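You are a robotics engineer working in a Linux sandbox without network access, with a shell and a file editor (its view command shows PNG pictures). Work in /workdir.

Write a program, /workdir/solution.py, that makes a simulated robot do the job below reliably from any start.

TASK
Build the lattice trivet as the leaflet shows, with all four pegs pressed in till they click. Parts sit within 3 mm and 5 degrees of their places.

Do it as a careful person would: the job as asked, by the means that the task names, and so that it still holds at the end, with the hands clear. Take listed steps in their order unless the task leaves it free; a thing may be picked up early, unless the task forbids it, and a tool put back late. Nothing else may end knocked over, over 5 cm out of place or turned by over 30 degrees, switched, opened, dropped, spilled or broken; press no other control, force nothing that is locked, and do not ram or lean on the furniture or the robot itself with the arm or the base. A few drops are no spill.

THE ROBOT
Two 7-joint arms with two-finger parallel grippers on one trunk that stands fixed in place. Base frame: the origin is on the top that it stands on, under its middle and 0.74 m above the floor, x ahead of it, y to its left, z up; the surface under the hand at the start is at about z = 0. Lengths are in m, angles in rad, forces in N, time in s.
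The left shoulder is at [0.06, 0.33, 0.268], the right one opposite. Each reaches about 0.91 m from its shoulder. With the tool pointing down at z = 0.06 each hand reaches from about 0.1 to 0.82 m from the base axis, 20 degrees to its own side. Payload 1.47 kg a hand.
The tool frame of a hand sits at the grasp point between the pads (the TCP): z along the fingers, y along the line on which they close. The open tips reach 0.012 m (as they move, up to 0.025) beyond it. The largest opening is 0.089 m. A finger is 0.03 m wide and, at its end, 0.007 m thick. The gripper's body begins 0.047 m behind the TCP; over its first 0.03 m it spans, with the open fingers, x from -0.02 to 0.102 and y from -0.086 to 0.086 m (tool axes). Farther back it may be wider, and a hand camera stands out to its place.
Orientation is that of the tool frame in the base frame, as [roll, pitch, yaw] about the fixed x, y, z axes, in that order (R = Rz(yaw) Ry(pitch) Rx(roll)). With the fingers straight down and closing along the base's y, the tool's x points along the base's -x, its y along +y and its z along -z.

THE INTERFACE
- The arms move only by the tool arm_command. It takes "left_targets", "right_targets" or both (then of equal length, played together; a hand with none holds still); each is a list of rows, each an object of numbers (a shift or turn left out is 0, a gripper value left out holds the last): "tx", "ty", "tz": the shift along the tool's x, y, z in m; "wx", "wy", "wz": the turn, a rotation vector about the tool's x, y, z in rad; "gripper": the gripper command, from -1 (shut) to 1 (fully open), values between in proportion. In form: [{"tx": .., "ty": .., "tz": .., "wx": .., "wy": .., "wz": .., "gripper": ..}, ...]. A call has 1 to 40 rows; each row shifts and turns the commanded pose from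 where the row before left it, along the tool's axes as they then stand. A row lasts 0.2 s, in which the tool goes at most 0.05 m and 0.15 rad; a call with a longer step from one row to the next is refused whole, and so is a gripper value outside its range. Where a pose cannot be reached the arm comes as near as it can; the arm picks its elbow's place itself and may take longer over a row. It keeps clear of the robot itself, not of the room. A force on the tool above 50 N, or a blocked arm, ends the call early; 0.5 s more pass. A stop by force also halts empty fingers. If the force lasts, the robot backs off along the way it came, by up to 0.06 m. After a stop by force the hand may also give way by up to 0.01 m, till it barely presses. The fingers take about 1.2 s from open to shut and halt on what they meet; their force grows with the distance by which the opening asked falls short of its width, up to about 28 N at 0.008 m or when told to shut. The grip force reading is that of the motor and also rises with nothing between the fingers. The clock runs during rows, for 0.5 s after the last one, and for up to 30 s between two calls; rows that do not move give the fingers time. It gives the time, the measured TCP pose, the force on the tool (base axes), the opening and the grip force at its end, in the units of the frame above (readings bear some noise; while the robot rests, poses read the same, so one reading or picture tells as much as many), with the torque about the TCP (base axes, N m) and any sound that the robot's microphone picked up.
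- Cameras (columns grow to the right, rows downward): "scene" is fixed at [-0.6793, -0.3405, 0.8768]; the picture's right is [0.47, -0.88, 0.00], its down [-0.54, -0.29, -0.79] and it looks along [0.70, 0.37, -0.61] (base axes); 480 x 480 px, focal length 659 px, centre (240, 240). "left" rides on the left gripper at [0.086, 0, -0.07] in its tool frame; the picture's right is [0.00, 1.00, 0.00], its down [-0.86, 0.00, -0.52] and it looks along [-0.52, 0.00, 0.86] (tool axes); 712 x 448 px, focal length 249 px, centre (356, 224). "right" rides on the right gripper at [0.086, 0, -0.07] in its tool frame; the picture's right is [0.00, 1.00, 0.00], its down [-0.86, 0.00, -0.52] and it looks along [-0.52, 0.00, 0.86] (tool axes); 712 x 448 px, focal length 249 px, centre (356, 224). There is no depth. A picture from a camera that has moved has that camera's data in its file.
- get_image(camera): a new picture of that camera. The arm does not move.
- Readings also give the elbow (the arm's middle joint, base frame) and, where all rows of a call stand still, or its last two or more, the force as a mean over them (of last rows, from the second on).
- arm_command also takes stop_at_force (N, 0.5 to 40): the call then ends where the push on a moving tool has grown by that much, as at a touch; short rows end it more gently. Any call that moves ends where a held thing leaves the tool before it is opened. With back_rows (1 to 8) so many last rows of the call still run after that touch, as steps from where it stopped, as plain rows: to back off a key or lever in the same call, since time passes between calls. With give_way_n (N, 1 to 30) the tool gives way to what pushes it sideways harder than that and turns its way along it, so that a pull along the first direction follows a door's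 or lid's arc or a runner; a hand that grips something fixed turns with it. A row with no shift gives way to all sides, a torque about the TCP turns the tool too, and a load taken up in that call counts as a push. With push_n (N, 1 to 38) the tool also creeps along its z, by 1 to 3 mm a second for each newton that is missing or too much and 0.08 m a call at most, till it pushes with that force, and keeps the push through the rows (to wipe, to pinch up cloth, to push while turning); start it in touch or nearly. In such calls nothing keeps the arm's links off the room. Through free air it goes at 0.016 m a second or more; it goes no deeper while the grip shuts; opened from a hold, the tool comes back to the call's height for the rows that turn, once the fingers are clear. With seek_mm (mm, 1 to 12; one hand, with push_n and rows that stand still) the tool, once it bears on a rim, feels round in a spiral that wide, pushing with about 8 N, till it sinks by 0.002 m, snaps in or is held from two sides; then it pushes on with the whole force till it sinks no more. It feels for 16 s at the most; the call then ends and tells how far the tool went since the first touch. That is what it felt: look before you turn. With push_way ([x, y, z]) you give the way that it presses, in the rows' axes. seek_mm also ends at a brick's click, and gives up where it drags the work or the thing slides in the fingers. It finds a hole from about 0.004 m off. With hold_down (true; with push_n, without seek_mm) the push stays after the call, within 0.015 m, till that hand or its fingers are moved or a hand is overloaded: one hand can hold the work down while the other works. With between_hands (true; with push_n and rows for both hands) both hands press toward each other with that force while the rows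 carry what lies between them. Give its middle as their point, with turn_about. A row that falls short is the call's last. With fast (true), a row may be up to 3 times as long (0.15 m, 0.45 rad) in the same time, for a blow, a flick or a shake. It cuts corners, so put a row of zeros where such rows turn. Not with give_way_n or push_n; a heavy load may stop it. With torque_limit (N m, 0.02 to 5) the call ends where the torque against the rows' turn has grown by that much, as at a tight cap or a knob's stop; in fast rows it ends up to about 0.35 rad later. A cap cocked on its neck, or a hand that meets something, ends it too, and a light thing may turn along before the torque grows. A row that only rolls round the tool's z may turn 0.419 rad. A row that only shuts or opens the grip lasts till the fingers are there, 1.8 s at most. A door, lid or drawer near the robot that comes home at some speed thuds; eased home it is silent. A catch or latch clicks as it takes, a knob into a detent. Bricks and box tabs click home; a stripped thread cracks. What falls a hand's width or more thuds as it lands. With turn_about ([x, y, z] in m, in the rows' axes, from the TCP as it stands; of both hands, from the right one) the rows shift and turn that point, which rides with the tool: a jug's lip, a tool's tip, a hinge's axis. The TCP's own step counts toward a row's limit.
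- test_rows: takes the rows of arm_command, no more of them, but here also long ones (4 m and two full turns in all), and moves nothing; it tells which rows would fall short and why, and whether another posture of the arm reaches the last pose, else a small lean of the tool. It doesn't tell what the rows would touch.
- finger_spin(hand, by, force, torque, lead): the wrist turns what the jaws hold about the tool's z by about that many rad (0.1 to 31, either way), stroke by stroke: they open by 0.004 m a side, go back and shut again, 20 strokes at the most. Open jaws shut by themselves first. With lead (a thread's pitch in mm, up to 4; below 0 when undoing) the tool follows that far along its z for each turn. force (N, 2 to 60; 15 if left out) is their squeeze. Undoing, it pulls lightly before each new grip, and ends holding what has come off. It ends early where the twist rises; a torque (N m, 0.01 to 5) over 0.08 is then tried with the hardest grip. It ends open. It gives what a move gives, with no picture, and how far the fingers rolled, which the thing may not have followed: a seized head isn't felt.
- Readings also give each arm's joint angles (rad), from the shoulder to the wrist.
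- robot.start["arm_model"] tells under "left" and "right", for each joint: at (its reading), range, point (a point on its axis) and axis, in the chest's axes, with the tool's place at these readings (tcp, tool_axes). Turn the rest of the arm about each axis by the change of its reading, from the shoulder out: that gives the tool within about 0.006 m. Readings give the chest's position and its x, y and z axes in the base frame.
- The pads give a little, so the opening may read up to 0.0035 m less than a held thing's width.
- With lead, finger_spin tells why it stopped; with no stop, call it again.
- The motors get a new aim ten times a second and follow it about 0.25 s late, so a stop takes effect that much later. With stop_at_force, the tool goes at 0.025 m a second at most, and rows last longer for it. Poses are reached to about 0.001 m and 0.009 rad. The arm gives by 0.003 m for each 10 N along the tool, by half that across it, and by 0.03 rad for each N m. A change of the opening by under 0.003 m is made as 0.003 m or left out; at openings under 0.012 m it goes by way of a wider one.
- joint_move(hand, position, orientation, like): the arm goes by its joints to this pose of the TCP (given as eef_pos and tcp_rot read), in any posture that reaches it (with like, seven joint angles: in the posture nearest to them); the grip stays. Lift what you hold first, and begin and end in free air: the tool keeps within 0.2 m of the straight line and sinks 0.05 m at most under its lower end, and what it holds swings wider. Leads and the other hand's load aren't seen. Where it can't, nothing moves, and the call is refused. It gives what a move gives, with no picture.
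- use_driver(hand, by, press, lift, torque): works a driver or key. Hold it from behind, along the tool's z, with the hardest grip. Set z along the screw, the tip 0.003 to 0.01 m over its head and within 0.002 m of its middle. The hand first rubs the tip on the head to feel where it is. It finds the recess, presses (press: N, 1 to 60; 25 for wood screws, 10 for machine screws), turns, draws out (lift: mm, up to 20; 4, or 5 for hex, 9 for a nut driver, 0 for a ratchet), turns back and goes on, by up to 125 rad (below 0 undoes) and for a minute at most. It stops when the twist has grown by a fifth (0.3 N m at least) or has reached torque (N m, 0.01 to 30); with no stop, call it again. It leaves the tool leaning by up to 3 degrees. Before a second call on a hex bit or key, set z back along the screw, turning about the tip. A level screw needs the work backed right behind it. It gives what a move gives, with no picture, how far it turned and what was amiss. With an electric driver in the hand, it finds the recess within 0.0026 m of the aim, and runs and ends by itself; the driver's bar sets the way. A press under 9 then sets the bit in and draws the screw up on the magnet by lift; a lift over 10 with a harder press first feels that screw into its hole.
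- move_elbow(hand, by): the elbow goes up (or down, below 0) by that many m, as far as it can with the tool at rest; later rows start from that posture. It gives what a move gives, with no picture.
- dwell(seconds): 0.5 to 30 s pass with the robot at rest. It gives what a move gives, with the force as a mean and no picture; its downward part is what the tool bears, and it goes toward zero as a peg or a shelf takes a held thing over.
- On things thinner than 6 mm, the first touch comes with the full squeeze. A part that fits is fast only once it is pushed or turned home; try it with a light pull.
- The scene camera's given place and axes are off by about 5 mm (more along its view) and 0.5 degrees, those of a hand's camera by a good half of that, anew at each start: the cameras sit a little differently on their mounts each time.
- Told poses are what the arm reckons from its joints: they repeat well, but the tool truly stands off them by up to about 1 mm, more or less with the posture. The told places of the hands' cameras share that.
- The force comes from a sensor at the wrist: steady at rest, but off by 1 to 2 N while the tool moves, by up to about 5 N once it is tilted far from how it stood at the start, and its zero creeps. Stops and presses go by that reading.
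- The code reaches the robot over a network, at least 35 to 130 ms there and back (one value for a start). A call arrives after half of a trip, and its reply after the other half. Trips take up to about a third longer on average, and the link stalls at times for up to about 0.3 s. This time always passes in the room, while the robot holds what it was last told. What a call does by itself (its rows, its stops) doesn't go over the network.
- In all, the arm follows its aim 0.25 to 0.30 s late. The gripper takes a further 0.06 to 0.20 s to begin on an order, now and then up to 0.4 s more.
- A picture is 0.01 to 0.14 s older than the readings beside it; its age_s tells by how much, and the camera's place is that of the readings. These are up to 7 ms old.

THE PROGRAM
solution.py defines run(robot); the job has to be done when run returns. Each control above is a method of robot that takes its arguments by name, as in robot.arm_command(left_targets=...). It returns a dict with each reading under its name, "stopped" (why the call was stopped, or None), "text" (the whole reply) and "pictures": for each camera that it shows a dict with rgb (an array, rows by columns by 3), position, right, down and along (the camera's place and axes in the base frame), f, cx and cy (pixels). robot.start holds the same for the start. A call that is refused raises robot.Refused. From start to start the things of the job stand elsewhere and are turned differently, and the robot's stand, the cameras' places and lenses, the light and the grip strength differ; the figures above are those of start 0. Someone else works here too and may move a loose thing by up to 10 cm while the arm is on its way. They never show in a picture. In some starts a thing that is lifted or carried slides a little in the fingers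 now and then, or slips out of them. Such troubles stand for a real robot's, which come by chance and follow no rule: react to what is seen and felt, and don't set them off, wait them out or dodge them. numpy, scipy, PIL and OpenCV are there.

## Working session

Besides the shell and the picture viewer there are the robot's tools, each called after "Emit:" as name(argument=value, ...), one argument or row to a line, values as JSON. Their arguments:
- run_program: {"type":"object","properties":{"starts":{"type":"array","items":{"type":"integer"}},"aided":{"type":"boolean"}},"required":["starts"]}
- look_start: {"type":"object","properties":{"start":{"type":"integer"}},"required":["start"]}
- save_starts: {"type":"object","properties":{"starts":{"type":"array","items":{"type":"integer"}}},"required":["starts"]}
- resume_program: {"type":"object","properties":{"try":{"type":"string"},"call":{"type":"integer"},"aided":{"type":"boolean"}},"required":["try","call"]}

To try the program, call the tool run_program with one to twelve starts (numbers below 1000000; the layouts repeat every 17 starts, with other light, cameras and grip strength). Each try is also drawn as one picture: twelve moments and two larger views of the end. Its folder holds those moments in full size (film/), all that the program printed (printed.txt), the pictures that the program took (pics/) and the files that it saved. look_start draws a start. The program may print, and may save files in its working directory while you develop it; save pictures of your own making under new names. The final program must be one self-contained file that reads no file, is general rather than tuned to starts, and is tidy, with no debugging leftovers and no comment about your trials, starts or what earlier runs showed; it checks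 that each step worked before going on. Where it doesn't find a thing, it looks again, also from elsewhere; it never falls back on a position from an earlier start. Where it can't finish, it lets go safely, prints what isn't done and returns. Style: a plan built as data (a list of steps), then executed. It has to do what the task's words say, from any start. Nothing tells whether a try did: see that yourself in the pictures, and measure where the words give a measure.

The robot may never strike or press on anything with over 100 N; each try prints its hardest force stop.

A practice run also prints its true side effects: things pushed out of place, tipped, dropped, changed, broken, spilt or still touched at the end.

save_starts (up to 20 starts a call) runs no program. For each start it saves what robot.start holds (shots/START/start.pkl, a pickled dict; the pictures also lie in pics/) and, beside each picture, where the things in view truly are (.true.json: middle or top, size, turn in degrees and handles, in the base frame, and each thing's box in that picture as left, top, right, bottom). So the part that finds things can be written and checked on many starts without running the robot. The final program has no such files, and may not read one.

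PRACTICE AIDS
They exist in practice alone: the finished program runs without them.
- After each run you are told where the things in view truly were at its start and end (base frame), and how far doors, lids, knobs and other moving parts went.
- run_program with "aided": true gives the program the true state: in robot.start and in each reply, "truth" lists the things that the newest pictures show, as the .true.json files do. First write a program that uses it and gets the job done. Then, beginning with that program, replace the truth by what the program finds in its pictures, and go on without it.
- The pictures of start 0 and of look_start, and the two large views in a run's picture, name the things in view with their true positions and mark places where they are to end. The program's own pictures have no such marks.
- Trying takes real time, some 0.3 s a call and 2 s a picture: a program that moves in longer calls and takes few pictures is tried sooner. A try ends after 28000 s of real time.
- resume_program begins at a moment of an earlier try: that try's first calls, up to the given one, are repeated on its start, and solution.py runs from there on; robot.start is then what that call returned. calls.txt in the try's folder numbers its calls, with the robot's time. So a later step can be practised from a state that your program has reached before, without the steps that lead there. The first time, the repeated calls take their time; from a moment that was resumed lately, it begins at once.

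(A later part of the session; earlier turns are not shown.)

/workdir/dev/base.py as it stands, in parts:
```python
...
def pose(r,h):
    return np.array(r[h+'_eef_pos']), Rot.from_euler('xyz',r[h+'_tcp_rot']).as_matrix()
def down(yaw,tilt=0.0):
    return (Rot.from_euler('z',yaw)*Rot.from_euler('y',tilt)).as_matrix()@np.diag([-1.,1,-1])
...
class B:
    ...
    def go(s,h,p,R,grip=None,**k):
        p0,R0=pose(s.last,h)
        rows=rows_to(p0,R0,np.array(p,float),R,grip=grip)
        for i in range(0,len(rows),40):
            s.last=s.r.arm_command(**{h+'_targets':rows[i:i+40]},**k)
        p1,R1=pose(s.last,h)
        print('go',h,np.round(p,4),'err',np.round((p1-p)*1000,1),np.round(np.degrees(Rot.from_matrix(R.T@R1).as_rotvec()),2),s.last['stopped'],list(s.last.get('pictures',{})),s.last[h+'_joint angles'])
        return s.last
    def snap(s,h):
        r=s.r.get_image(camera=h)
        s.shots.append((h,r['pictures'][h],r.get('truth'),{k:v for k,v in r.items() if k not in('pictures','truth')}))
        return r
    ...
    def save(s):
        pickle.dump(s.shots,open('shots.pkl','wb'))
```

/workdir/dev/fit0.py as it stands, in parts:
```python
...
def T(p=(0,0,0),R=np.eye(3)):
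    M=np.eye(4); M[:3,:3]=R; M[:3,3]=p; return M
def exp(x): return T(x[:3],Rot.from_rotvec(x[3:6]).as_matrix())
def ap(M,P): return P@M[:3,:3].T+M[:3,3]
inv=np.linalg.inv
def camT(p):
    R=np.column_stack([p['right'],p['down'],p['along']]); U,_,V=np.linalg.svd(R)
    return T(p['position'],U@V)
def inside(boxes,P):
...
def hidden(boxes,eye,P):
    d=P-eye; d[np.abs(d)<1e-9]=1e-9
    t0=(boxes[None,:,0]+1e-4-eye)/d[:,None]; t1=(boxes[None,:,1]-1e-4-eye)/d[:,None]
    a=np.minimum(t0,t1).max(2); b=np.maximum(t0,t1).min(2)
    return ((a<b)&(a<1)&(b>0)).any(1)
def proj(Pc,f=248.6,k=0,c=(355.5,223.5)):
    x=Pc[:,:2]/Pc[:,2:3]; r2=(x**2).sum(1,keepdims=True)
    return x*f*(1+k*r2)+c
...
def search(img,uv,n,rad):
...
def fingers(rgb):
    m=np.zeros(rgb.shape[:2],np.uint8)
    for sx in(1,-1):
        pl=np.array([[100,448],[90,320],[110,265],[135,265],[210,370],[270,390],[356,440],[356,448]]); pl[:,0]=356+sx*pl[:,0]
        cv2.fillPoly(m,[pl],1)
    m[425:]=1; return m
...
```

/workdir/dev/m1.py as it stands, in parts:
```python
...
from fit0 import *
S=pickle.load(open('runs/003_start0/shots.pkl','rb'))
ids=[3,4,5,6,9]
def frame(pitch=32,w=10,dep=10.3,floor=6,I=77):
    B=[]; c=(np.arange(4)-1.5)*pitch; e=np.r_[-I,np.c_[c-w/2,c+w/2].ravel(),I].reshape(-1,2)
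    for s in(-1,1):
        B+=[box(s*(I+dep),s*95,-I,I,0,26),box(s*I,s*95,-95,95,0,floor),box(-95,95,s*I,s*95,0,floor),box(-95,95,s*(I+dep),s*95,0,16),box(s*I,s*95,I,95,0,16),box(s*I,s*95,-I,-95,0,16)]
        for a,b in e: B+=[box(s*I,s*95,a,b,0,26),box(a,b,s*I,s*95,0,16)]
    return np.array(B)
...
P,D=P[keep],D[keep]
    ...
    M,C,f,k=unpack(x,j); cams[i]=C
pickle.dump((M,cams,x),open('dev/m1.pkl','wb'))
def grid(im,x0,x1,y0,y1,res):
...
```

View /workdir/dev/z.png

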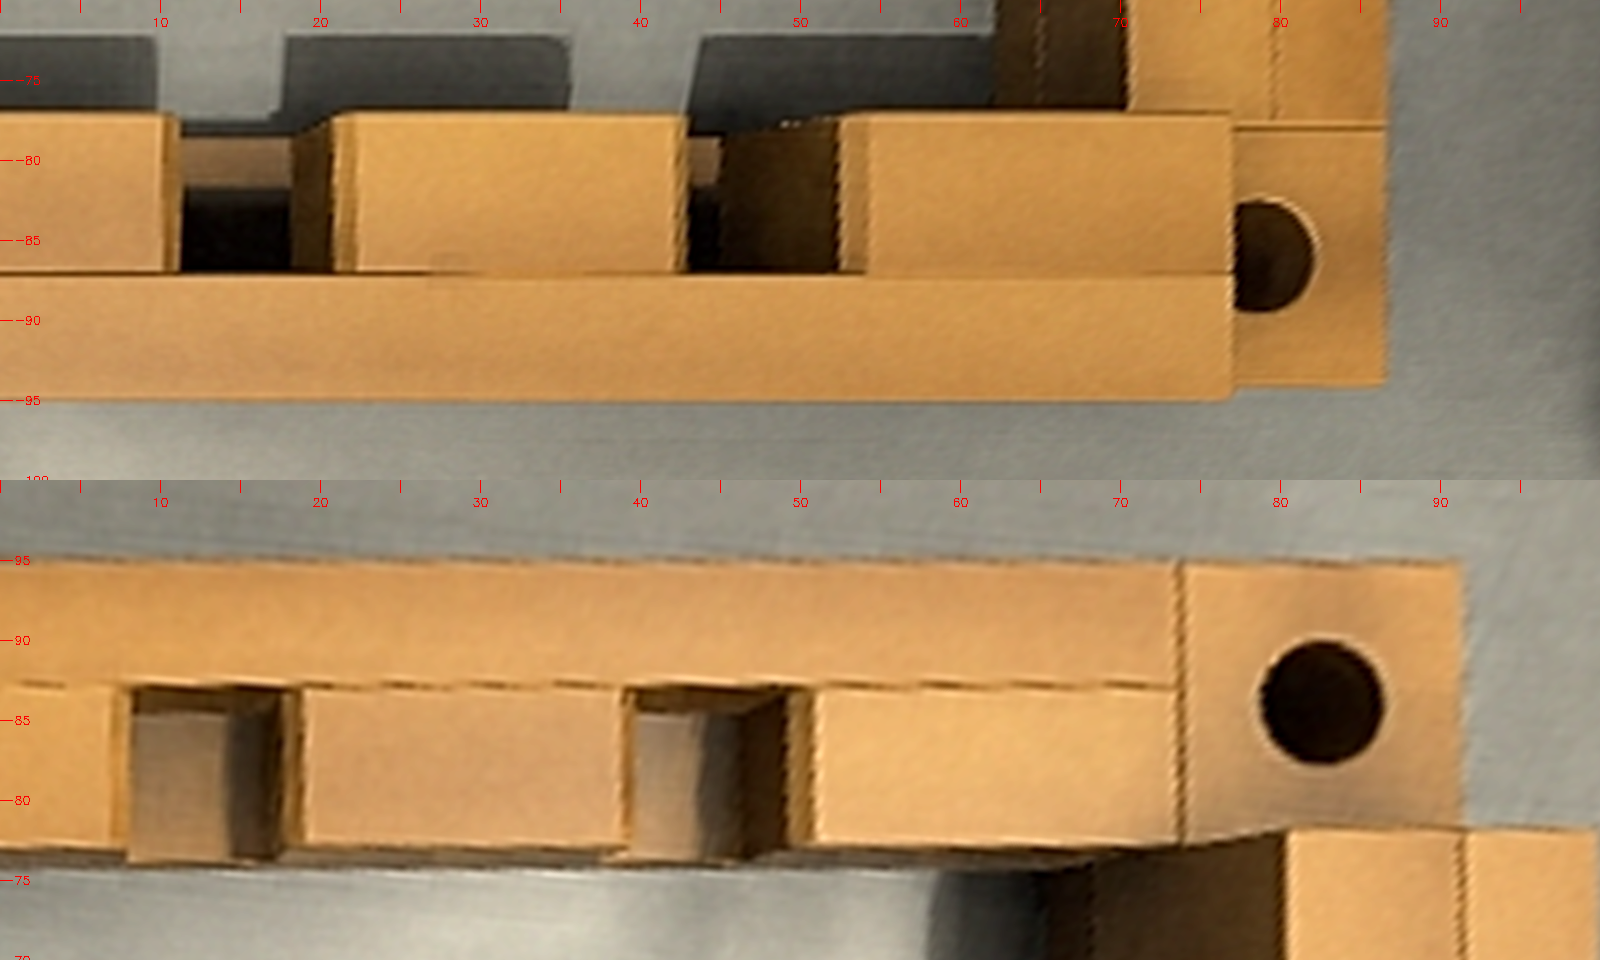

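```bash
cd /workdir; cat > dev/m2.py <<'E'
import sys; sys.path.insert(0,'dev')
from fit0 import *
S=pickle.load(open('runs/003_start0/shots.pkl','rb'))
src=open('dev/m1.py').read(); exec(src[src.index('def frame'):src.index('kx=')])
M,cams,x=pickle.load(open('dev/m1.pkl','rb'))
for i in (3,4,5,6,9):
    rgb=S[i][1]['rgb']; img=gaussian_filter(rgb.astype(np.float32),(0.6,0.6,0))
    C=camT(S[i][1]); y=np.zeros(6)
    Ms=M@exp([-0.0035*(i==9),0,0,0,0,0]); A0=inv(cams[i])@Ms
    for rad in(4,3,2,2,1.5):
        A=A0@exp(y)
        uv=proj(ap(A,P)); d=proj(ap(A,P+D*1e-4))-uv; d/=np.linalg.norm(d,axis=1,keepdims=True); n=np.c_[-d[:,1],d[:,0]]
        ok=~hidden(F,inv(A)[:3,3],P)&(uv[:,0]>5)&(uv[:,0]<706)&(uv[:,1]>5)&(uv[:,1]<442)&(ap(A,P)[:,2]>0.02)
        ok[ok]&=fingers(rgb)[uv[ok,1].astype(int),uv[ok,0].astype(int)]==0
        off,g=search(img,uv[ok],n[ok],rad); good=g>8
        p,q,n=P[ok][good],(uv[ok]+off[:,None]*n[ok])[good],n[ok][good]
        o=least_squares(lambda y:((proj(ap(A0@exp(y),p))-q)*n).sum(1),y,loss='cauchy',f_scale=rad/5,x_scale=1e-3); y=o.x
    Ct=M@inv(A0@exp(y)); E=inv(C)@Ct
    print(i,S[i][1]['position'],S[i][1]['age_s'],'world diff',np.round((Ct-C)[:3,3]*1e3,2),'cam',np.round(E[:3,3]*1e3,2),np.round(Rot.from_matrix(E[:3,:3]).as_rotvec()*1e3,1),np.median(np.abs(o.fun)))
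E
python3 dev/m2.py
```

```text
3 [0.3031 0.1632 0.222 ] 0.055 world diff [-1.06 -1.5  -4.8 ] cam [-1.75  0.41  4.82] [ 4.3 -5.  10.7] 0.15509527778984794
4 [0.303  0.1631 0.161 ] 0.039 world diff [-1.13 -1.39 -5.16] cam [-1.79  0.26  5.16] [ 4.9 -3.1 10.7] 0.1731558352827431
5 [0.2422 0.2295 0.1305] 0.033 world diff [ 0.98 -2.1  -3.84] cam [-0.68 -0.12  4.43] [  4.6 -10.6   8.9] 0.19365101547579985
6 [0.2385 0.1016 0.1311] 0.05 world diff [ 2.17  1.41 -4.04] cam [-0.43  0.08  4.78] [  4.9 -10.2   8.3] 0.16579778180761381
9 [0.3396 0.1103 0.1306] 0.025 world diff [-0.52 -3.21 -4.26] cam [-2.39 -0.28  4.79] [  5.9 -11.3   7.8] 0.20654837901457254
```

```bash
cd /workdir; cat dev/base.py > solution.py; cat >> solution.py <<'E'
def run(robot):
    b=B(robot); rad=np.radians
    b.go('right',[0.35,-0.33,0.36],down(0))
    def rep(tag,r,h='left'):
        b.last=r
        print(tag,r['time'],r[h+'_eef_pos'],r[h+'_tcp_rot'],r[h+'_wrist_force'],r[h+'_finger_gap'],r[h+'_gripper_force'],r['stopped'])
    b.go('left',[0.303,0.162,0.08],down(rad(-138)))
    rep('dwell',robot.dwell(seconds=0.5)); rep('dwell',robot.dwell(seconds=1))
    for i in range(2): rep('zero',robot.arm_command(left_targets=[{'tx':0}]))
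    for d in (0.0002,0.0002,0.0005,0.001,-0.001,-0.0005,0.002): rep('ty %g'%d,robot.arm_command(left_targets=[{'ty':d}]))
    for d in (0.002,0.005,-0.005): rep('wz %g'%d,robot.arm_command(left_targets=[{'wz':d}]))
    for d in (0.002,-0.002): rep('wy %g'%d,robot.arm_command(left_targets=[{'wy':d}]))
    b.snap('left')
    for g in (1,0,-0.3,-0.5,-0.7,-1):
        rep('grip %g'%g,robot.arm_command(left_targets=[{'gripper':g}]))
        b.go('left',[0.303,0.162,0.035],down(rad(-138)))
        b.snap('left')
        r=robot.arm_command(left_targets=[{'tz':0.002}]*15,stop_at_force=2); rep('touch',r)
        if g==1: print(r['text'])
        rep('dwell',robot.dwell(seconds=0.5))
        b.go('left',[0.303,0.162,0.04],down(rad(-138)))
    b.go('left',[0.303,0.162,0.12],down(rad(-138)))
    r=robot.test_rows(left_targets=[{'tx':0.1},{'wz':1.0}]); print(r)
    p,R=pose(b.last,'left')
    def leg(p0,R0,p1,R1):
        t=R0.T@(np.array(p1)-p0); w=Rot.from_matrix(R0.T@R1).as_rotvec()
        return dict(zip(['tx','ty','tz','wx','wy','wz'],map(float,np.r_[t,w])))
    for tgt,y in (([0.098,-0.218,0.03],-68),([-0.01,-0.129,0.03],-57),([-0.01,-0.129,0.03],123),([0.09,-0.11,0.03],-45),([0.09,-0.11,0.03],135)):
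        for h in('left','right'):
            p,R=pose(b.last,h)
            up=np.array(tgt)+[0,0,0.08]
            r=robot.test_rows(**{h+'_targets':[leg(p,R,up,down(rad(y))),{'tz':0.08}]}); print(h,tgt,y,{k:v for k,v in r.items() if k not in('truth',)})
    b.save()
E
```

```text
(no output)
```

Emit:
run_program(
  starts=[0],
)

```text
start 0: the program ran to its end; ended at 61 s after 67 calls; force stops 0; side effects: none; picture: runs/004_start0/film.png
truly, at the start (base frame, m): trivet frame middle [0.303, 0.162, 0.013], turned -138.0 degrees; dark slat middle [0.516, 0.17, 0.01], turned -47.0 degrees; pale slat middle [0.271, -0.001, 0.01], turned -49.0 degrees; dark slat middle [0.486, 0.256, 0.01], turned -50.0 degrees; pale slat middle [0.138, 0.049, 0.01], turned -45.0 degrees; dark slat middle [0.518, 0.296, 0.01], turned -47.0 degrees; pale slat middle [0.244, -0.115, 0.01], turned -37.0 degrees; dark slat middle [0.503, 0.383, 0.01], turned -54.0 degrees; pale slat middle [0.18, -0.13, 0.01], turned -33.0 degrees; keeper bar middle [0.54, 0.444, 0.005], turned -44.0 degrees; keeper bar middle [0.081, -0.166, 0.005], turned -68.0 degrees; black peg middle [0.46, 0.095, 0.019], turned -142.0 degrees; black peg middle [0.421, 0.065, 0.019], turned -142.0 degrees; black peg middle [0.382, 0.034, 0.019], turned -142.0 degrees; black peg middle [0.342, 0.003, 0.019], turned -142.0 degrees; lattice trivet leaflet middle [0.553, -0.078, 0.133], turned -135.0 degrees
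truly, at the end (base frame, m): trivet frame middle [0.303, 0.162, 0.013], turned -138.0 degrees; dark slat middle [0.516, 0.17, 0.01], turned -47.0 degrees; pale slat middle [0.271, -0.001, 0.01], turned -49.0 degrees; dark slat middle [0.486, 0.256, 0.01], turned -50.0 degrees; pale slat middle [0.138, 0.049, 0.01], turned -45.0 degrees; dark slat middle [0.518, 0.296, 0.01], turned -47.0 degrees; pale slat middle [0.244, -0.115, 0.01], turned -37.0 degrees; dark slat middle [0.503, 0.383, 0.01], turned -54.0 degrees; pale slat middle [0.18, -0.13, 0.01], turned -33.0 degrees; keeper bar middle [0.54, 0.444, 0.005], turned -44.0 degrees; keeper bar middle [0.081, -0.166, 0.005], turned -68.0 degrees; black peg middle [0.46, 0.095, 0.019], turned -142.0 degrees; black peg middle [0.421, 0.065, 0.019], turned -142.0 degrees; black peg middle [0.382, 0.034, 0.019], turned -142.0 degrees; black peg middle [0.342, 0.003, 0.019], turned -142.0 degrees; peg block middle [0.401, 0.049, 0.009], turned -142.0 degrees
ot's body; short by 0.22 m and 0.454 rad; another posture of the arm reaches the last pose)", 'right hand would fall short': "row 1, 2 (row 1: the arm would meet the robot's body; short by 0.22 m and 0.454 rad; another posture of the arm reaches the last pose)", 'pictures': {}}
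left [-0.01, -0.129, 0.03] 123 {'stopped': None, 'text': 'left hand would fall short: row 1, 2 (row 1: joint 2, 7 at its end (1 is at the shoulder); short by 0.467 m and 2.653 rad; another posture of the arm reaches the last pose)', 'left hand would fall short': 'row 1, 2 (row 1: joint 2, 7 at its end (1 is at the shoulder); short by 0.467 m and 2.653 rad; another posture of the arm reaches the last pose)', 'pictures': {}}
right [-0.01, -0.129, 0.03] 123 {'stopped': None, 'text': "right hand would fall short: row 1, 2 (row 1: the arm would meet the robot's body; short by 0.253 m and 1.117 rad; another posture of the arm reaches the last pose)", 'right hand would fall short': "row 1, 2 (row 1: the arm would meet the robot's body; short by 0.253 m and 1.117 rad; another posture of the arm reaches the last pose)", 'pictures': {}}
left [0.09, -0.11, 0.03] -45 {'stopped': None, 'text': 'left hand would fall short: row 1 (row 1: joint 1 at its end (1 is at the shoulder); short by 0.035 m and 0.052 rad; another posture of the arm reaches the last pose)', 'left hand would fall short': 'row 1 (row 1: joint 1 at its end (1 is at the shoulder); short by 0.035 m and 0.052 rad; another posture of the arm reaches the last pose)', 'pictures': {}}
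right [0.09, -0.11, 0.03] -45 {'stopped': None, 'text': 'every row is in reach', 'every row is in reach': '', 'pictures': {}}
left [0.09, -0.11, 0.03] 135 {'stopped': None, 'text': 'left hand would fall short: row 1, 2 (row 1: joint 2, 7 at its end (1 is at the shoulder); short by 0.389 m and 2.443 rad; another posture of the arm reaches the last pose)', 'left hand would fall short': 'row 1, 2 (row 1: joint 2, 7 at its end (1 is at the shoulder); short by 0.389 m and 2.443 rad; another posture of the arm reaches the last pose)', 'pictures': {}}
right [0.09, -0.11, 0.03] 135 {'stopped': None, 'text': 'right hand would fall short: row 2 (row 2: joint 2, 7 at its end (1 is at the shoulder); short by 0.041 m and 0.0 rad; another posture of the arm reaches the last pose)', 'right hand would fall short': 'row 2 (row 2: joint 2, 7 at its end (1 is at the shoulder); short by 0.041 m and 0.0 rad; another posture of the arm reaches the last pose)', 'pictures': {}}
```

```bash
cd /workdir; cat $(ls -d runs/* | tail -1)/printed.txt | cut -c1-900
```

```text
go right [ 0.35 -0.33  0.36] err [ 0.2  0.2 -0.3] [ 0.02 -0.   -0.09] None [] [0.311, -0.648, -0.206, 2.217, -0.124, 1.562, -2.995]
go left [0.303 0.162 0.08 ] err [30.8 75.6 88.9] [ -0.08  -0.09 -56.61] None [] [2.108, -2.019, -0.908, 2.569, -1.255, 2.299, -3.061]
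dwell 7.1 [0.3339, 0.2381, 0.1692] [-3.141, 0.0, 1.723] [0.3, 0.2, -0.1] 0.0888 0.0 None
dwell 8.7 [0.3339, 0.2381, 0.1691] [-3.141, 0.0, 1.723] [0.1, 0.1, -0.1] 0.0888 0.1 None
zero 9.6 [0.3339, 0.2381, 0.1691] [-3.141, 0.0, 1.723] [0.1, 0.1, 0.1] 0.0888 0.0 None
zero 10.5 [0.3339, 0.2381, 0.1691] [-3.141, 0.0, 1.723] [0.1, 0.1, 0.1] 0.0888 0.1 None
ty 0.0002 11.3 [0.3339, 0.2381, 0.1691] [-3.141, 0.0, 1.723] [0.1, 0.0, 0.1] 0.0888 0.0 None
ty 0.0002 12.2 [0.3339, 0.2381, 0.1691] [-3.141, 0.0, 1.723] [0.3, 0.0, 0.1] 0.0888 0.2 None
ty 0.0005 13.0 [0.3339, 0.2381, 0.1691] [-3.141, 0.0, 1.723] [0.2, -0.2, 0.2] 0.0888 0.1 None
ty 0.001 13.9 [0.3349, 0.2386, 0.1692] [-3.141, 0.0, 1.723] [0.1, -0.1, 0.0] 0.0888 0.0 None
ty -0.001 14.7 [0.3348, 0.2386, 0.1692] [-3.141, 0.0, 1.723] [0.1, 0.0, 0.0] 0.0888 0.1 None
ty -0.0005 15.8 [0.3336, 0.2381, 0.1693] [-3.141, 0.0, 1.723] [0.4, 0.1, 0.1] 0.0888 0.1 None
ty 0.002 16.6 [0.3353, 0.2378, 0.1703] [-3.141, 0.0, 1.723] [0.3, -0.1, 0.0] 0.0888 0.1 None
wz 0.002 18.3 [0.3352, 0.2378, 0.1702] [-3.141, 0.0, 1.723] [0.3, 0.0, -0.2] 0.0888 0.0 None
wz 0.005 19.3 [0.3352, 0.2378, 0.1702] [-3.141, 0.0, 1.723] [0.2, -0.3, 0.0] 0.0888 0.0 None
wz -0.005 20.1 [0.3352, 0.2378, 0.1702] [-3.141, 0.0, 1.723] [0.3, 0.1, -0.2] 0.0888 0.0 None
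wy 0.002 21.0 [0.3358, 0.2388, 0.1697] [-3.138, -0.009, 1.723] [0.3, 0.4, -0.2] 0.0888 0.1 None
wy -0.002 21.8 [0.3357, 0.2387, 0.1695] [-3.138, -0.009, 1.723] [0.1, 0.0, -0.2] 0.0888 0.0 None
grip 1 22.8 [0.3357, 0.2387, 0.1695] [-3.138, -0.009, 1.723] [0.2, 0.0, -0.3] 0.0888 0.0 None
go left [0.303 0.162 0.035] err [ 32.3  75.3 135.5] [  0.44   0.37 -56.72] None [] [2.115, -2.004, -0.909, 2.557, -1.25, 2.297, -3.06]
touch 26.6 [0.3341, 0.2369, 0.1611] [-3.138, -0.009, 1.731] [0.0, -0.1, 0.1] 0.0888 0.1 None
time: 26.6
left_eef_pos: [0.3341, 0.2369, 0.1611]
left_tcp_rot: [-3.138, -0.009, 1.731]
left_wrist_force: [0.0, -0.1, 0.1]
left_wrist_torque: [0.01, 0.01, 0.0]
left_finger_gap: 0.0888
left_gripper_force: 0.1
left_joint angles: [2.096, -2.025, -0.937, 2.578, -1.276, 2.292, -3.06]
left_elbow: [0.235, 0.5491, 0.168]
left hand out of reach, approached as far as the arm can: row 6 (row 6: joint 2, 7 at its end (1 is at the shoulder); short by 0.004 m and 0.0 rad)
right_eef_pos: [0.3505, -0.3296, 0.3597]
right_tcp_rot: [3.142, 0.0, -3.14]
right_wrist_force: [-0.1, -0.1, -0.2]
right_wrist_torque: [0.02, -0.01, -0.01]
right_finger_gap: 0.0888
right_gripper_force: 0.0
right_joint angles: [0.312, -0.646, -0.206, 2.215, -0.122, 1.562, -2.995]
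right_elbow: [-0.065, -0.3819, 0.5329]
left joints allow a turn about the tool's z of: [0.0, -6.283]
chest position: [0.0, 0.0, 0.2679]
chest axes: [[1.0, 0.0, 0.0], [0.0, 1.0, 0.0], [0.0, 0.0, 1.0]]
dwell 27.7 [0.3342, 0.2369, 0.1612] [-3.138, -0.009, 1.731] [0.3, -0.1, 0.1] 0.0888 0.0 None
go left [0.303 0.162 0.04 ] err [ 30.6  73.5 121.1] [ 2.000e-02  7.400e-01 -5.672e+01] None [] [2.1, -2.019, -0.937, 2.583, -1.279, 2.29, -3.061]
grip 0 30.2 [0.3329, 0.2351, 0.1611] [3.136, -0.011, 1.723] [0.1, 0.0, 0.3] 0.044 0.1 None
go left [0.303 0.162 0.035] err [ 29.5  71.7 124.8] [ 2.000e-02  7.400e-01 -5.672e+01] None [] [2.101, -2.019, -0.942, 2.587, -1.281, 2.286, -3.058]
touch 33.0 [0.3319, 0.232, 0.1515] [3.14, -0.019, 1.722] [0.0, 0.0, 0.0] 0.044 0.1 None
dwell 34.0 [0.332, 0.232, 0.1516] [3.14, -0.019, 1.722] [0.3, -0.1, 0.2] 0.044 0.1 None
go left [0.303 0.162 0.04 ] err [ 27.9  69.7 111.5] [  0.45   1.04 -56.66] None [] [2.093, -2.028, -0.974, 2.601, -1.302, 2.283, -3.056]
grip -0.3 36.2 [0.3309, 0.2317, 0.1515] [3.14, -0.019, 1.722] [0.1, -0.2, 0.0] 0.0312 0.0 None
go left [0.303 0.162 0.035] err [ 27.5  68.3 115.3] [  0.45   1.04 -56.2 ] None [] [2.094, -2.03, -0.977, 2.602, -1.306, 2.281, -3.061]
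touch 39.0 [0.3287, 0.229, 0.1419] [-3.141, -0.028, 1.723] [0.2, -0.2, 0.1] 0.0312 0.0 None
dwell 40.1 [0.3288, 0.229, 0.142] [-3.141, -0.028, 1.723] [0.3, -0.1, 0.1] 0.0312 0.1 None
go left [0.303 0.162 0.04 ] err [ 25.4  65.5 100.9] [  0.82   1.46 -56.2 ] None [] [2.075, -2.025, -1.018, 2.618, -1.325, 2.26, -3.063]
grip -0.5 42.2 [0.3284, 0.2275, 0.1409] [-3.141, -0.028, 1.714] [0.4, -0.1, 0.4] 0.0221 0.1 None
go left [0.303 0.162 0.035] err [ 24.7  63.9 106. ] [  0.82   1.46 -56.2 ] None [] [2.079, -2.021, -1.019, 2.618, -1.325, 2.258, -3.058]
touch 45.0 [0.326, 0.2246, 0.1316] [-3.138, -0.035, 1.714] [0.3, -0.1, 0.3] 0.0221 0.0 None
dwell 46.1 [0.3261, 0.2246, 0.1317] [-3.138, -0.035, 1.714] [0.3, -0.1, 0.5] 0.0221 0.0 None
go left [0.303 0.162 0.04 ] err [22.6 61.4 91.7] [  1.17   1.74 -56.2 ] None [] [2.07, -2.028, -1.054, 2.632, -1.347, 2.251, -3.056]
grip -0.7 48.0 [0.3256, 0.2235, 0.1317] [-3.138, -0.035, 1.714] [0.2, -0.1, 0.3] 0.0131 0.1 None
go left [0.303 0.162 0.035] err [21.5 60.9 96.8] [  1.16   1.74 -55.69] None [] [2.07, -2.028, -1.054, 2.634, -1.346, 2.251, -3.061]
touch 50.8 [0.3237, 0.2211, 0.1228] [3.14, -0.047, 1.712] [0.2, -0.1, 0.2] 0.0131 0.0 None
dwell 51.9 [0.3237, 0.2212, 0.1229] [3.14, -0.047, 1.712] [0.0, -0.1, 0.4] 0.0131 0.0 None
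go left [0.303 0.162 0.04 ] err [19.9 58.6 82.7] [  1.22   2.52 -55.56] None [] [2.054, -2.019, -1.094, 2.649, -1.37, 2.232, -3.063]
grip -1 54.0 [0.3229, 0.2206, 0.1227] [3.14, -0.047, 1.703] [0.3, 0.0, 0.5] 0.0 22.0 None
go left [0.303 0.162 0.035] err [19.5 57.3 86.7] [  1.22   2.52 -55.56] None [] [2.056, -2.018, -1.1, 2.651, -1.374, 2.231, -3.06]
touch 56.8 [0.3212, 0.2183, 0.1132] [-3.14, -0.056, 1.703] [0.4, 0.0, 0.1] 0.0 21.7 None
dwell 57.9 [0.3213, 0.2183, 0.1133] [-3.14, -0.056, 1.703] [0.4, 0.0, 0.1] 0.0 21.8 None
go left [0.303 0.162 0.04 ] err [18.  54.6 73. ] [  1.64   2.91 -55.56] None [] [2.051, -2.019, -1.133, 2.66, -1.398, 2.222, -3.058]
go left [0.303 0.162 0.12 ] err [17.  54.3 -6.7] [  1.63   2.91 -55.1 ] None [] [2.051, -2.021, -1.134, 2.662, -1.396, 2.222, -3.063]
{'stopped': None, 'text': 'left hand would fall short: row 1, 2 (row 1: joint 2, 7 at its end (1 is at the shoulder); short by 0.096 m and 0.0 rad; another posture of the arm reaches the last pose)', 'left hand would fall short': 'row 1, 2 (row 1: joint 2, 7 at its end (1 is at the shoulder); short by 0.096 m and 0.0 rad; another posture of the arm reaches the last pose)', 'pictures': {}}
left [0.098, -0.218, 0.03] -68 {'stopped': None, 'text': 'left hand would fall short: row 1, 2 (row 1: joint 1 at its end (1 is at the shoulder); short by 0.142 m and 0.07 rad; no clear posture reaches the last pose from here; it does with the tool turned by [-0.105, 0.244, 0.0] rad about the base axes)', 'left hand would fall short': 'row 1, 2 (row 1: joint 1 at its end (1 is at the shoulder); short by 0.142 m and 0.07 rad; no clear posture reaches the last pose from here; it does with the tool turned by [-0.105, 0.244, 0.0] rad about the base axes)', 'pictures': {}}
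right [0.098, -0.218, 0.03] -68 {'stopped': None, 'text': "right hand would fall short: row 1, 2 (row 1: the arm would meet the robot's body; short by 0.14 m and 0.454 rad; another posture of the arm reaches the last pose)", 'right hand would fall short': "row 1, 2 (row 1: the arm would meet the robot's body; short by 0.14 m and 0.454 rad; another posture of the arm reaches the last pose)", 'pictures': {}}
left [-0.01, -0.129, 0.03] -57 {'stopped': None, 'text': "left hand would fall short: row 1, 2 (row 1: the arm would meet the robot's body; short by 0.09 m and 0.087 rad; another posture of the arm reaches the last pose)", 'left hand would fall short': "row 1, 2 (row 1: the arm would meet the robot's body; short by 0.09 m and 0.087 rad; another posture of the arm reaches the last pose)", 'pictures': {}}
right [-0.01, -0.129, 0.03] -57 {'stopped': None, 'text': "right hand would fall short: row 1, 2 (row 1: the arm would meet the robot's body; short by 0.22 m and 0.454 rad; another posture of the arm reaches the last pose)", 'right hand would fall short': "row 1, 2 (row 1: the arm would meet the robot's body; short by 0.22 m and 0.454 rad; another posture of the arm reaches the last pose)", 'pictures': {}}
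left [-0.01, -0.129, 0.03] 123 {'stopped': None, 'text': 'left hand would fall short: row 1, 2 (row 1: joint 2, 7 at its end (1 is at the shoulder); short by 0.467 m and 2.653 rad; another posture of the arm reaches the last pose)', 'left hand would fall short': 'row 1, 2 (row 1: joint 2, 7 at its end (1 is at the shoulder); short by 0.467 m and 2.653 rad; another posture of the arm reaches the last pose)', 'pictures': {}}
right [-0.01, -0.129, 0.03] 123 {'stopped': None, 'text': "right hand would fall short: row 1, 2 (row 1: the arm would meet the robot's body; short by 0.253 m and 1.117 rad; another posture of the arm reaches the last pose)", 'right hand would fall short': "row 1, 2 (row 1: the arm would meet the robot's body; short by 0.253 m and 1.117 rad; another posture of the arm reaches the last pose)", 'pictures': {}}
left [0.09, -0.11, 0.03] -45 {'stopped': None, 'text': 'left hand would fall short: row 1 (row 1: joint 1 at its end (1 is at the shoulder); short by 0.035 m and 0.052 rad; another posture of the arm reaches the last pose)', 'left hand would fall short': 'row 1 (row 1: joint 1 at its end (1 is at the shoulder); short by 0.035 m and 0.052 rad; another posture of the arm reaches the last pose)', 'pictures': {}}
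right [0.09, -0.11, 0.03] -45 {'stopped': None, 'text': 'every row is in reach', 'every row is in reach': '', 'pictures': {}}
left [0.09, -0.11, 0.03] 135 {'stopped': None, 'text': 'left hand would fall short: row 1, 2 (row 1: joint 2, 7 at its end (1 is at the shoulder); short by 0.389 m and 2.443 rad; another posture of the arm reaches the last pose)', 'left hand would fall short': 'row 1, 2 (row 1: joint 2, 7 at its end (1 is at the shoulder); short by 0.389 m and 2.443 rad; another posture of the arm reaches the last pose)', 'pictures': {}}
right [0.09, -0.11, 0.03] 135 {'stopped': None, 'text': 'right hand would fall short: row 2 (row 2: joint 2, 7 at its end (1 is at the shoulder); short by 0.041 m and 0.0 rad; another posture of the arm reaches the last pose)', 'right hand would fall short': 'row 2 (row 2: joint 2, 7 at its end (1 is at the shoulder); short by 0.041 m and 0.0 rad; another posture of the arm reaches the last pose)', 'pictures': {}}
```

```bash
cd /workdir; cat > dev/kin0.py <<'E'
import sys; sys.path.insert(0,'dev')
from fit0 import *
class Kin:
    def __init__(s,m,chest):
        s.at=np.array(m['at']); s.lo,s.hi=np.array(m['range']).T
        s.pt=np.array(m['point'])+chest; s.ax=np.array(m['axis']); s.ax/=np.linalg.norm(s.ax,axis=1,keepdims=True)
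        s.tool=T(np.array(m['tcp'])+chest,Rot.from_matrix(np.array(m['tool_axes']).T).as_matrix())
    def fk(s,q):
        M=np.eye(4); pts=[];axs=[]
        for p,a,d in zip(s.pt,s.ax,q-s.at):
            pts.append(ap(M,p)); axs.append(M[:3,:3]@a)
            R=Rot.from_rotvec(a*d).as_matrix(); M=M@T(p-R@p,R)
        return M@s.tool,np.array(pts),np.array(axs)
if __name__=='__main__':
    np.set_printoptions(precision=4,suppress=True,linewidth=150)
    for st in (0,5):
        d=pickle.load(open(f'shots/{st}/start.pkl','rb'))
        for h in('left','right'):
            k=Kin(d['arm_model'][h],np.array(d['chest position']))
            M,p,a=k.fk(np.zeros(7)); print(h); print(M[:3]); print(np.c_[p,a])
    ims=[]
    for st in (0,3,9,12,14,2):
        d=pickle.load(open(f'shots/{st}/start.pkl','rb')); p=d['pictures']['scene']; im=cv2.resize(p['rgb'],None,fx=1.1,fy=1.1)
        for (x,y,r,zs) in ((0,0,0.05,(0,0.04,0.08)),(0,0,0.02,(0.2,0.3,0.4,0.5,0.6)),(0.06,0.33,0.063,(0,)),(0.06,0.33,0.045,(0.1,0.2)),(0.06,-0.33,0.063,(0,))):
            for z in zs:
                a=np.linspace(0,2*np.pi,30); P=np.c_[x+r*np.cos(a),y+r*np.sin(a),np.full(30,z)]
                uv=proj(ap(inv(camT(p)),P),p['f'],0,(240,240))*1.1
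                cv2.polylines(im,[uv.astype(np.int32)],True,(255,0,0))
        ims.append(im)
    cv2.imwrite('dev/z.png',np.vstack([np.hstack(ims[:3]),np.hstack(ims[3:])])[...,::-1])
E
python3 dev/kin0.py
```

```text
left
[[-1.     -0.0002 -0.0001 -0.0411]
 [ 0.0002 -1.      0.      0.3301]
 [-0.0001  0.      1.      1.1503]]
[[ 0.06    0.33    0.2679  0.      0.     -1.    ]
 [ 0.06    0.33    0.2679  0.      1.      0.    ]
 [ 0.06    0.3299  0.561   0.0001  0.     -1.    ]
 [ 0.1125  0.33    0.5609  0.      1.      0.    ]
 [ 0.0349  0.33    0.9035  0.0001 -0.     -1.    ]
 [ 0.0349  0.33    0.9035  0.0001  1.     -0.    ]
 [-0.0411  0.33    1.0005  0.0001 -0.     -1.    ]]
right
[[-1.     -0.     -0.0001 -0.0411]
 [ 0.     -1.      0.     -0.33  ]
 [-0.0001  0.      1.      1.1503]]
[[ 0.06   -0.33    0.2679  0.      0.      1.    ]
 [ 0.06   -0.33    0.2679  0.      1.      0.    ]
 [ 0.06   -0.33    0.5609 -0.     -0.      1.    ]
 [ 0.1125 -0.33    0.5609  0.0001  1.     -0.0001]
 [ 0.0349 -0.33    0.9035 -0.0001  0.      1.    ]
 [ 0.0349 -0.33    0.9035  0.0001  1.     -0.0001]
 [-0.0411 -0.33    1.0005 -0.0001  0.      1.    ]]
left
[[-1.     -0.0001  0.     -0.0412]
 [ 0.0001 -1.     -0.0001  0.33  ]
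 [ 0.     -0.0001  1.      1.1504]]
[[ 0.0598  0.33    0.268   0.      0.     -1.    ]
 [ 0.0598  0.33    0.268   0.0001  1.      0.    ]
 [ 0.0598  0.33    0.561  -0.      0.     -1.    ]
 [ 0.1123  0.33    0.561   0.0001  1.      0.0001]
 [ 0.0347  0.33    0.9035 -0.      0.     -1.    ]
 [ 0.0347  0.33    0.9035  0.0002  1.      0.0001]
 [-0.0413  0.33    1.0006 -0.      0.0001 -1.    ]]
right
[[-1.      0.0002 -0.     -0.0413]
 [-0.0002 -1.      0.     -0.33  ]
 [-0.      0.      1.      1.1504]]
[[ 0.0598 -0.33    0.268   0.      0.      1.    ]
 [ 0.0598 -0.33    0.268   0.      1.      0.    ]
 [ 0.0598 -0.33    0.561  -0.      0.      1.    ]
 [ 0.1123 -0.33    0.5611 -0.      1.     -0.    ]
 [ 0.0347 -0.3299  0.9035 -0.0001  0.      1.    ]
 [ 0.0347 -0.3299  0.9035 -0.0001  1.     -0.    ]
 [-0.0413 -0.3301  1.0006 -0.      0.      1.    ]]
```

View /workdir/dev/z.png

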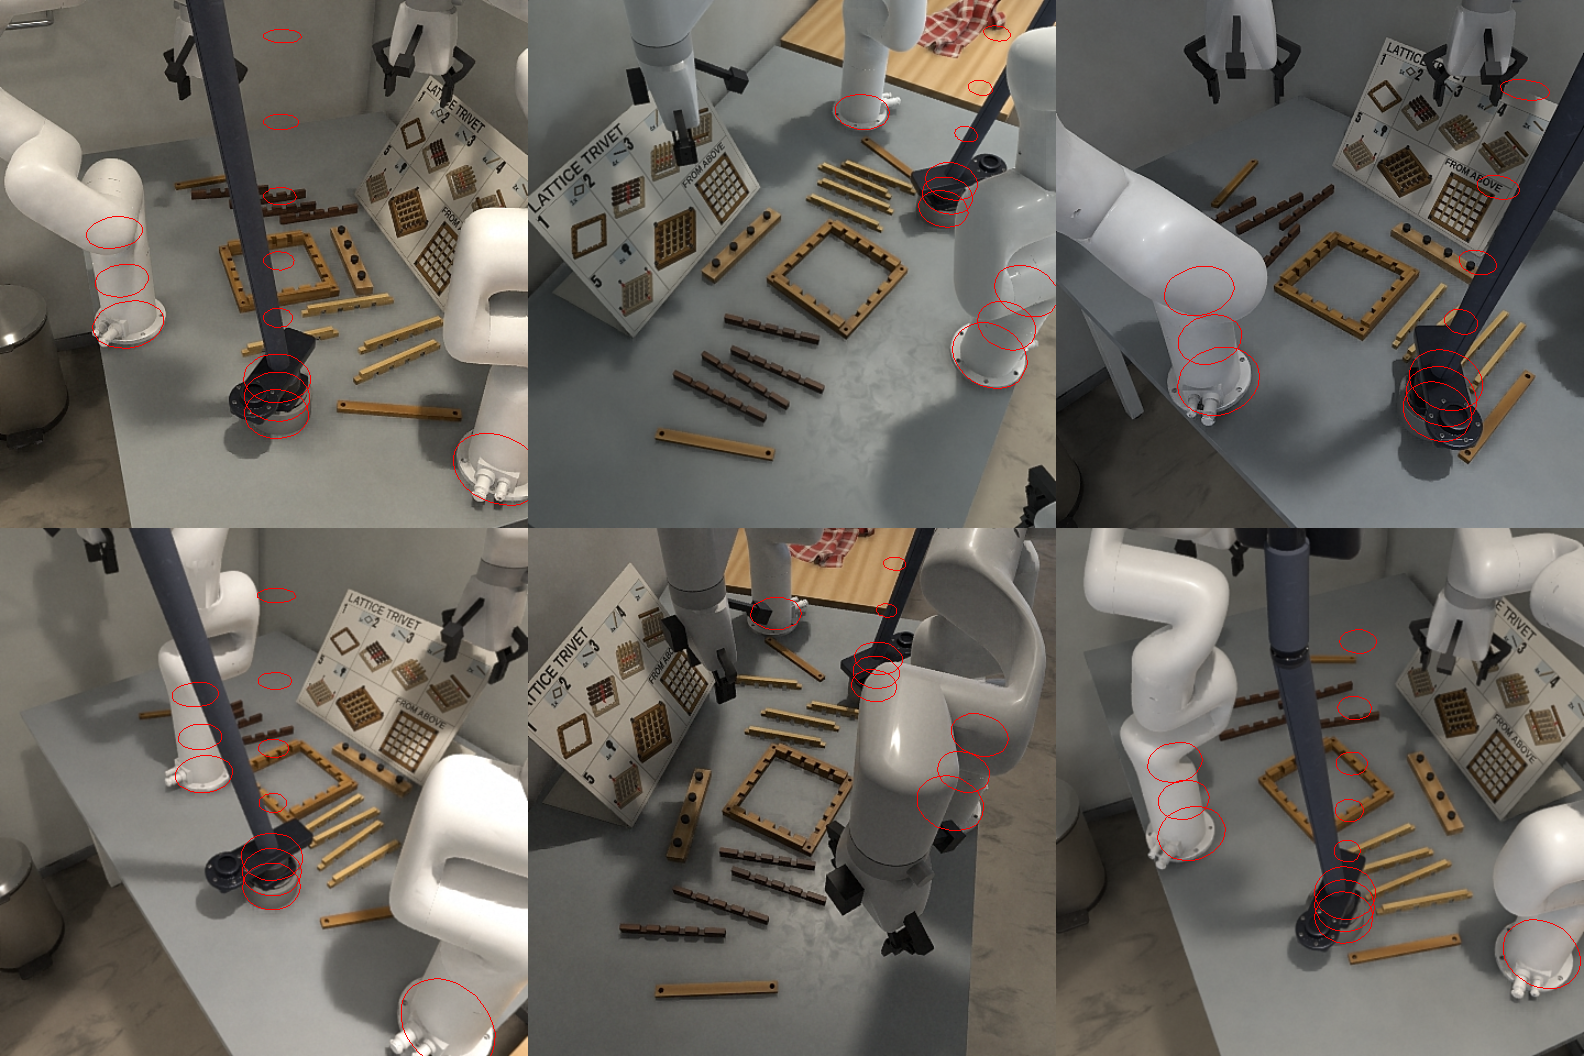

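```bash
cd /workdir; cat > dev/ik.py <<'E'
def spin(axis,a):
    a=np.asarray(a,float); c,s=np.cos(a),np.sin(a); i,j=(axis+1)%3,(axis+2)%3
    R=np.zeros(a.shape+(3,3)); R[...,axis,axis]=1; R[...,i,i]=R[...,j,j]=c; R[...,j,i]=s; R[...,i,j]=-s
    return R
def wrap(a): return (a+np.pi)%(2*np.pi)-np.pi
U=np.array([.0525,0,.293]);F=np.array([-.0776,0,.3426]);H=np.array([-.076,0,.2468]);R0=np.diag([-1.,-1,1])
LO=np.array([-3.054,-2.024,-3.054,-.052,-3.054,-1.658,-3.054]);HI=np.array([3.054,2.059,3.054,3.159,3.054,3.106,3.054])
def ik(h,p,R):
    sg=-1 if h=='left' else 1; S=np.array([.06,-sg*.33,.268])
    a7=np.linspace(-3.05,3.05,245); R6=R@R0@spin(2,-a7); W=p-R6@H
    v=np.einsum('nji,nj->ni',R6,S-W); d2=(v**2).sum(1)
    with np.errstate(invalid='ignore'):
        a4=np.arccos((d2-U@U-F@F)/2/np.linalg.norm(U)/np.linalg.norm(F))+np.arctan2(U[0],U[2])-np.arctan2(F[0],F[2])
        v4=-(spin(1,-a4)@U+F); out=[]
        for s6 in(1,-1):
            a6=wrap(s6*np.arccos(v4[:,2]/np.hypot(v[:,0],v[:,2]))-np.arctan2(v[:,0],v[:,2]))
            v5=np.einsum('nij,nj->ni',spin(1,a6),v); a5=wrap(np.arctan2(v4[:,1],v4[:,0])-np.arctan2(v5[:,1],v5[:,0]))
            R3=R6@spin(1,-a6)@spin(2,-a5)@spin(1,-a4)
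            for s2 in(1,-1):
                a2=s2*np.arccos(R3[:,2,2]); a1=np.arctan2(s2*R3[:,1,2],s2*R3[:,0,2]); a3=np.arctan2(s2*R3[:,2,1],-s2*R3[:,2,0])
                out.append(np.c_[sg*a1,a2,sg*a3,a4,sg*a5,a6,sg*a7])
    q=np.vstack(out); return q[((q>LO)&(q<HI)).all(1)]
def plain(h,p,R):
    q=ik(h,np.array(p,float),R)
    m=np.minimum(q-LO,HI-q)
    c=q[:,2]**2+q[:,4]**2+(np.maximum(0,0.35-m)**2).sum(1)*30
    return q[c.argmin()]
def rpy(R): return [float(v) for v in Rot.from_matrix(R).as_euler('xyz')]
E
cat dev/base.py dev/ik.py > solution.py; cat >> solution.py <<'E'
def run(robot):
    b=B(robot); rad=np.radians
    b.go('right',[0.35,-0.33,0.36],down(0))
    def rep(tag,r,h='left'):
        b.last=r
        p,R=pose(r,h)
        print('%-12s'%tag,r['time'],np.round(Rr.T@(p-pr)*1000,1),np.round(Rot.from_matrix(Rr.T@R).as_rotvec()*1000,1),r[h+'_wrist_force'],r[h+'_finger_gap'],r[h+'_gripper_force'],r['stopped'],r[h+'_joint angles'])
    pr=np.array([0.303,0.162,0.2]); Rr=down(rad(-138))
    q=plain('left',pr,Rr); print(q)
    r=robot.joint_move(hand='left',position=list(pr),orientation=rpy(Rr),like=list(q)); print(r['text']); rep('jm',r)
    pr=np.array([0.303,0.162,0.08])
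    b.go('left',pr,Rr); rep('go',b.last)
    rep('dwell',robot.dwell(seconds=0.5))
    def mv(**k): rep(str(k),robot.arm_command(left_targets=[k]))
    mv(tx=0)
    for d in (0.0003,0.0003,0.0003,0.0003,0.0003,0.0003,0.0003,0.0003,-0.0005,-0.0005,-0.0005,-0.0005,-0.0004,0.003,-0.003): mv(ty=d)
    for d in (0.004,0.004,0.004,0.004,-0.004,-0.004,-0.004,-0.004): mv(wz=d)
    for d in (0.005,-0.005,0.002,-0.002,0.01,-0.01): mv(tz=d)
    for d in (0.01,-0.01,0.003,-0.003): mv(tx=d)
    for g in (1,0,-0.3,-0.5,-0.7,-1):
        rep('grip %g'%g,robot.arm_command(left_targets=[{'gripper':g}]))
        b.go('left',[0.303,0.162,0.035],Rr)
        b.snap('left')
        r=robot.arm_command(left_targets=[{'tz':0.002}]*15,stop_at_force=2); rep('touch',r)
        if g==1: print(r['text'])
        rep('dwell',robot.dwell(seconds=0.5))
        b.go('left',[0.303,0.162,0.04],Rr)
    b.save()
E
python3 - <<'E'
exec(open('/workdir/solution.py').read())
np.set_printoptions(precision=2,suppress=True)
for r in (0.3,0.25,0.22,0.2,0.18,0.15,0.12):
    print(r,plain('right',[0.06,-0.33+r,0.03],down(-0.8)))
print(plain('left',[0.3991, 0.4466, 0.3006],down(0)))
E
```

```text
0.3 [ 1.55 -0.1   0.02  2.86  0.01  0.39 -0.77]
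0.25 [ 1.56 -0.27  0.01  3.02  0.01  0.39 -0.77]
0.22 [ 1.57 -0.4   0.01  3.12  0.01  0.42 -0.77]
0.2 [ 1.97 -0.57 -0.69  3.16 -0.71  0.56 -0.35]
0.18 [-0.22 -1.19  1.46  2.96 -1.75 -1.22  0.77]
0.15 [-0.06 -0.74  1.25  3.02 -2.01 -0.79  0.9 ]
0.12 [ 0.23 -0.51  0.93  3.06 -2.32 -0.56  1.15]
[-0.59 -0.42  0.21  2.23  0.09  1.32  2.72]
```

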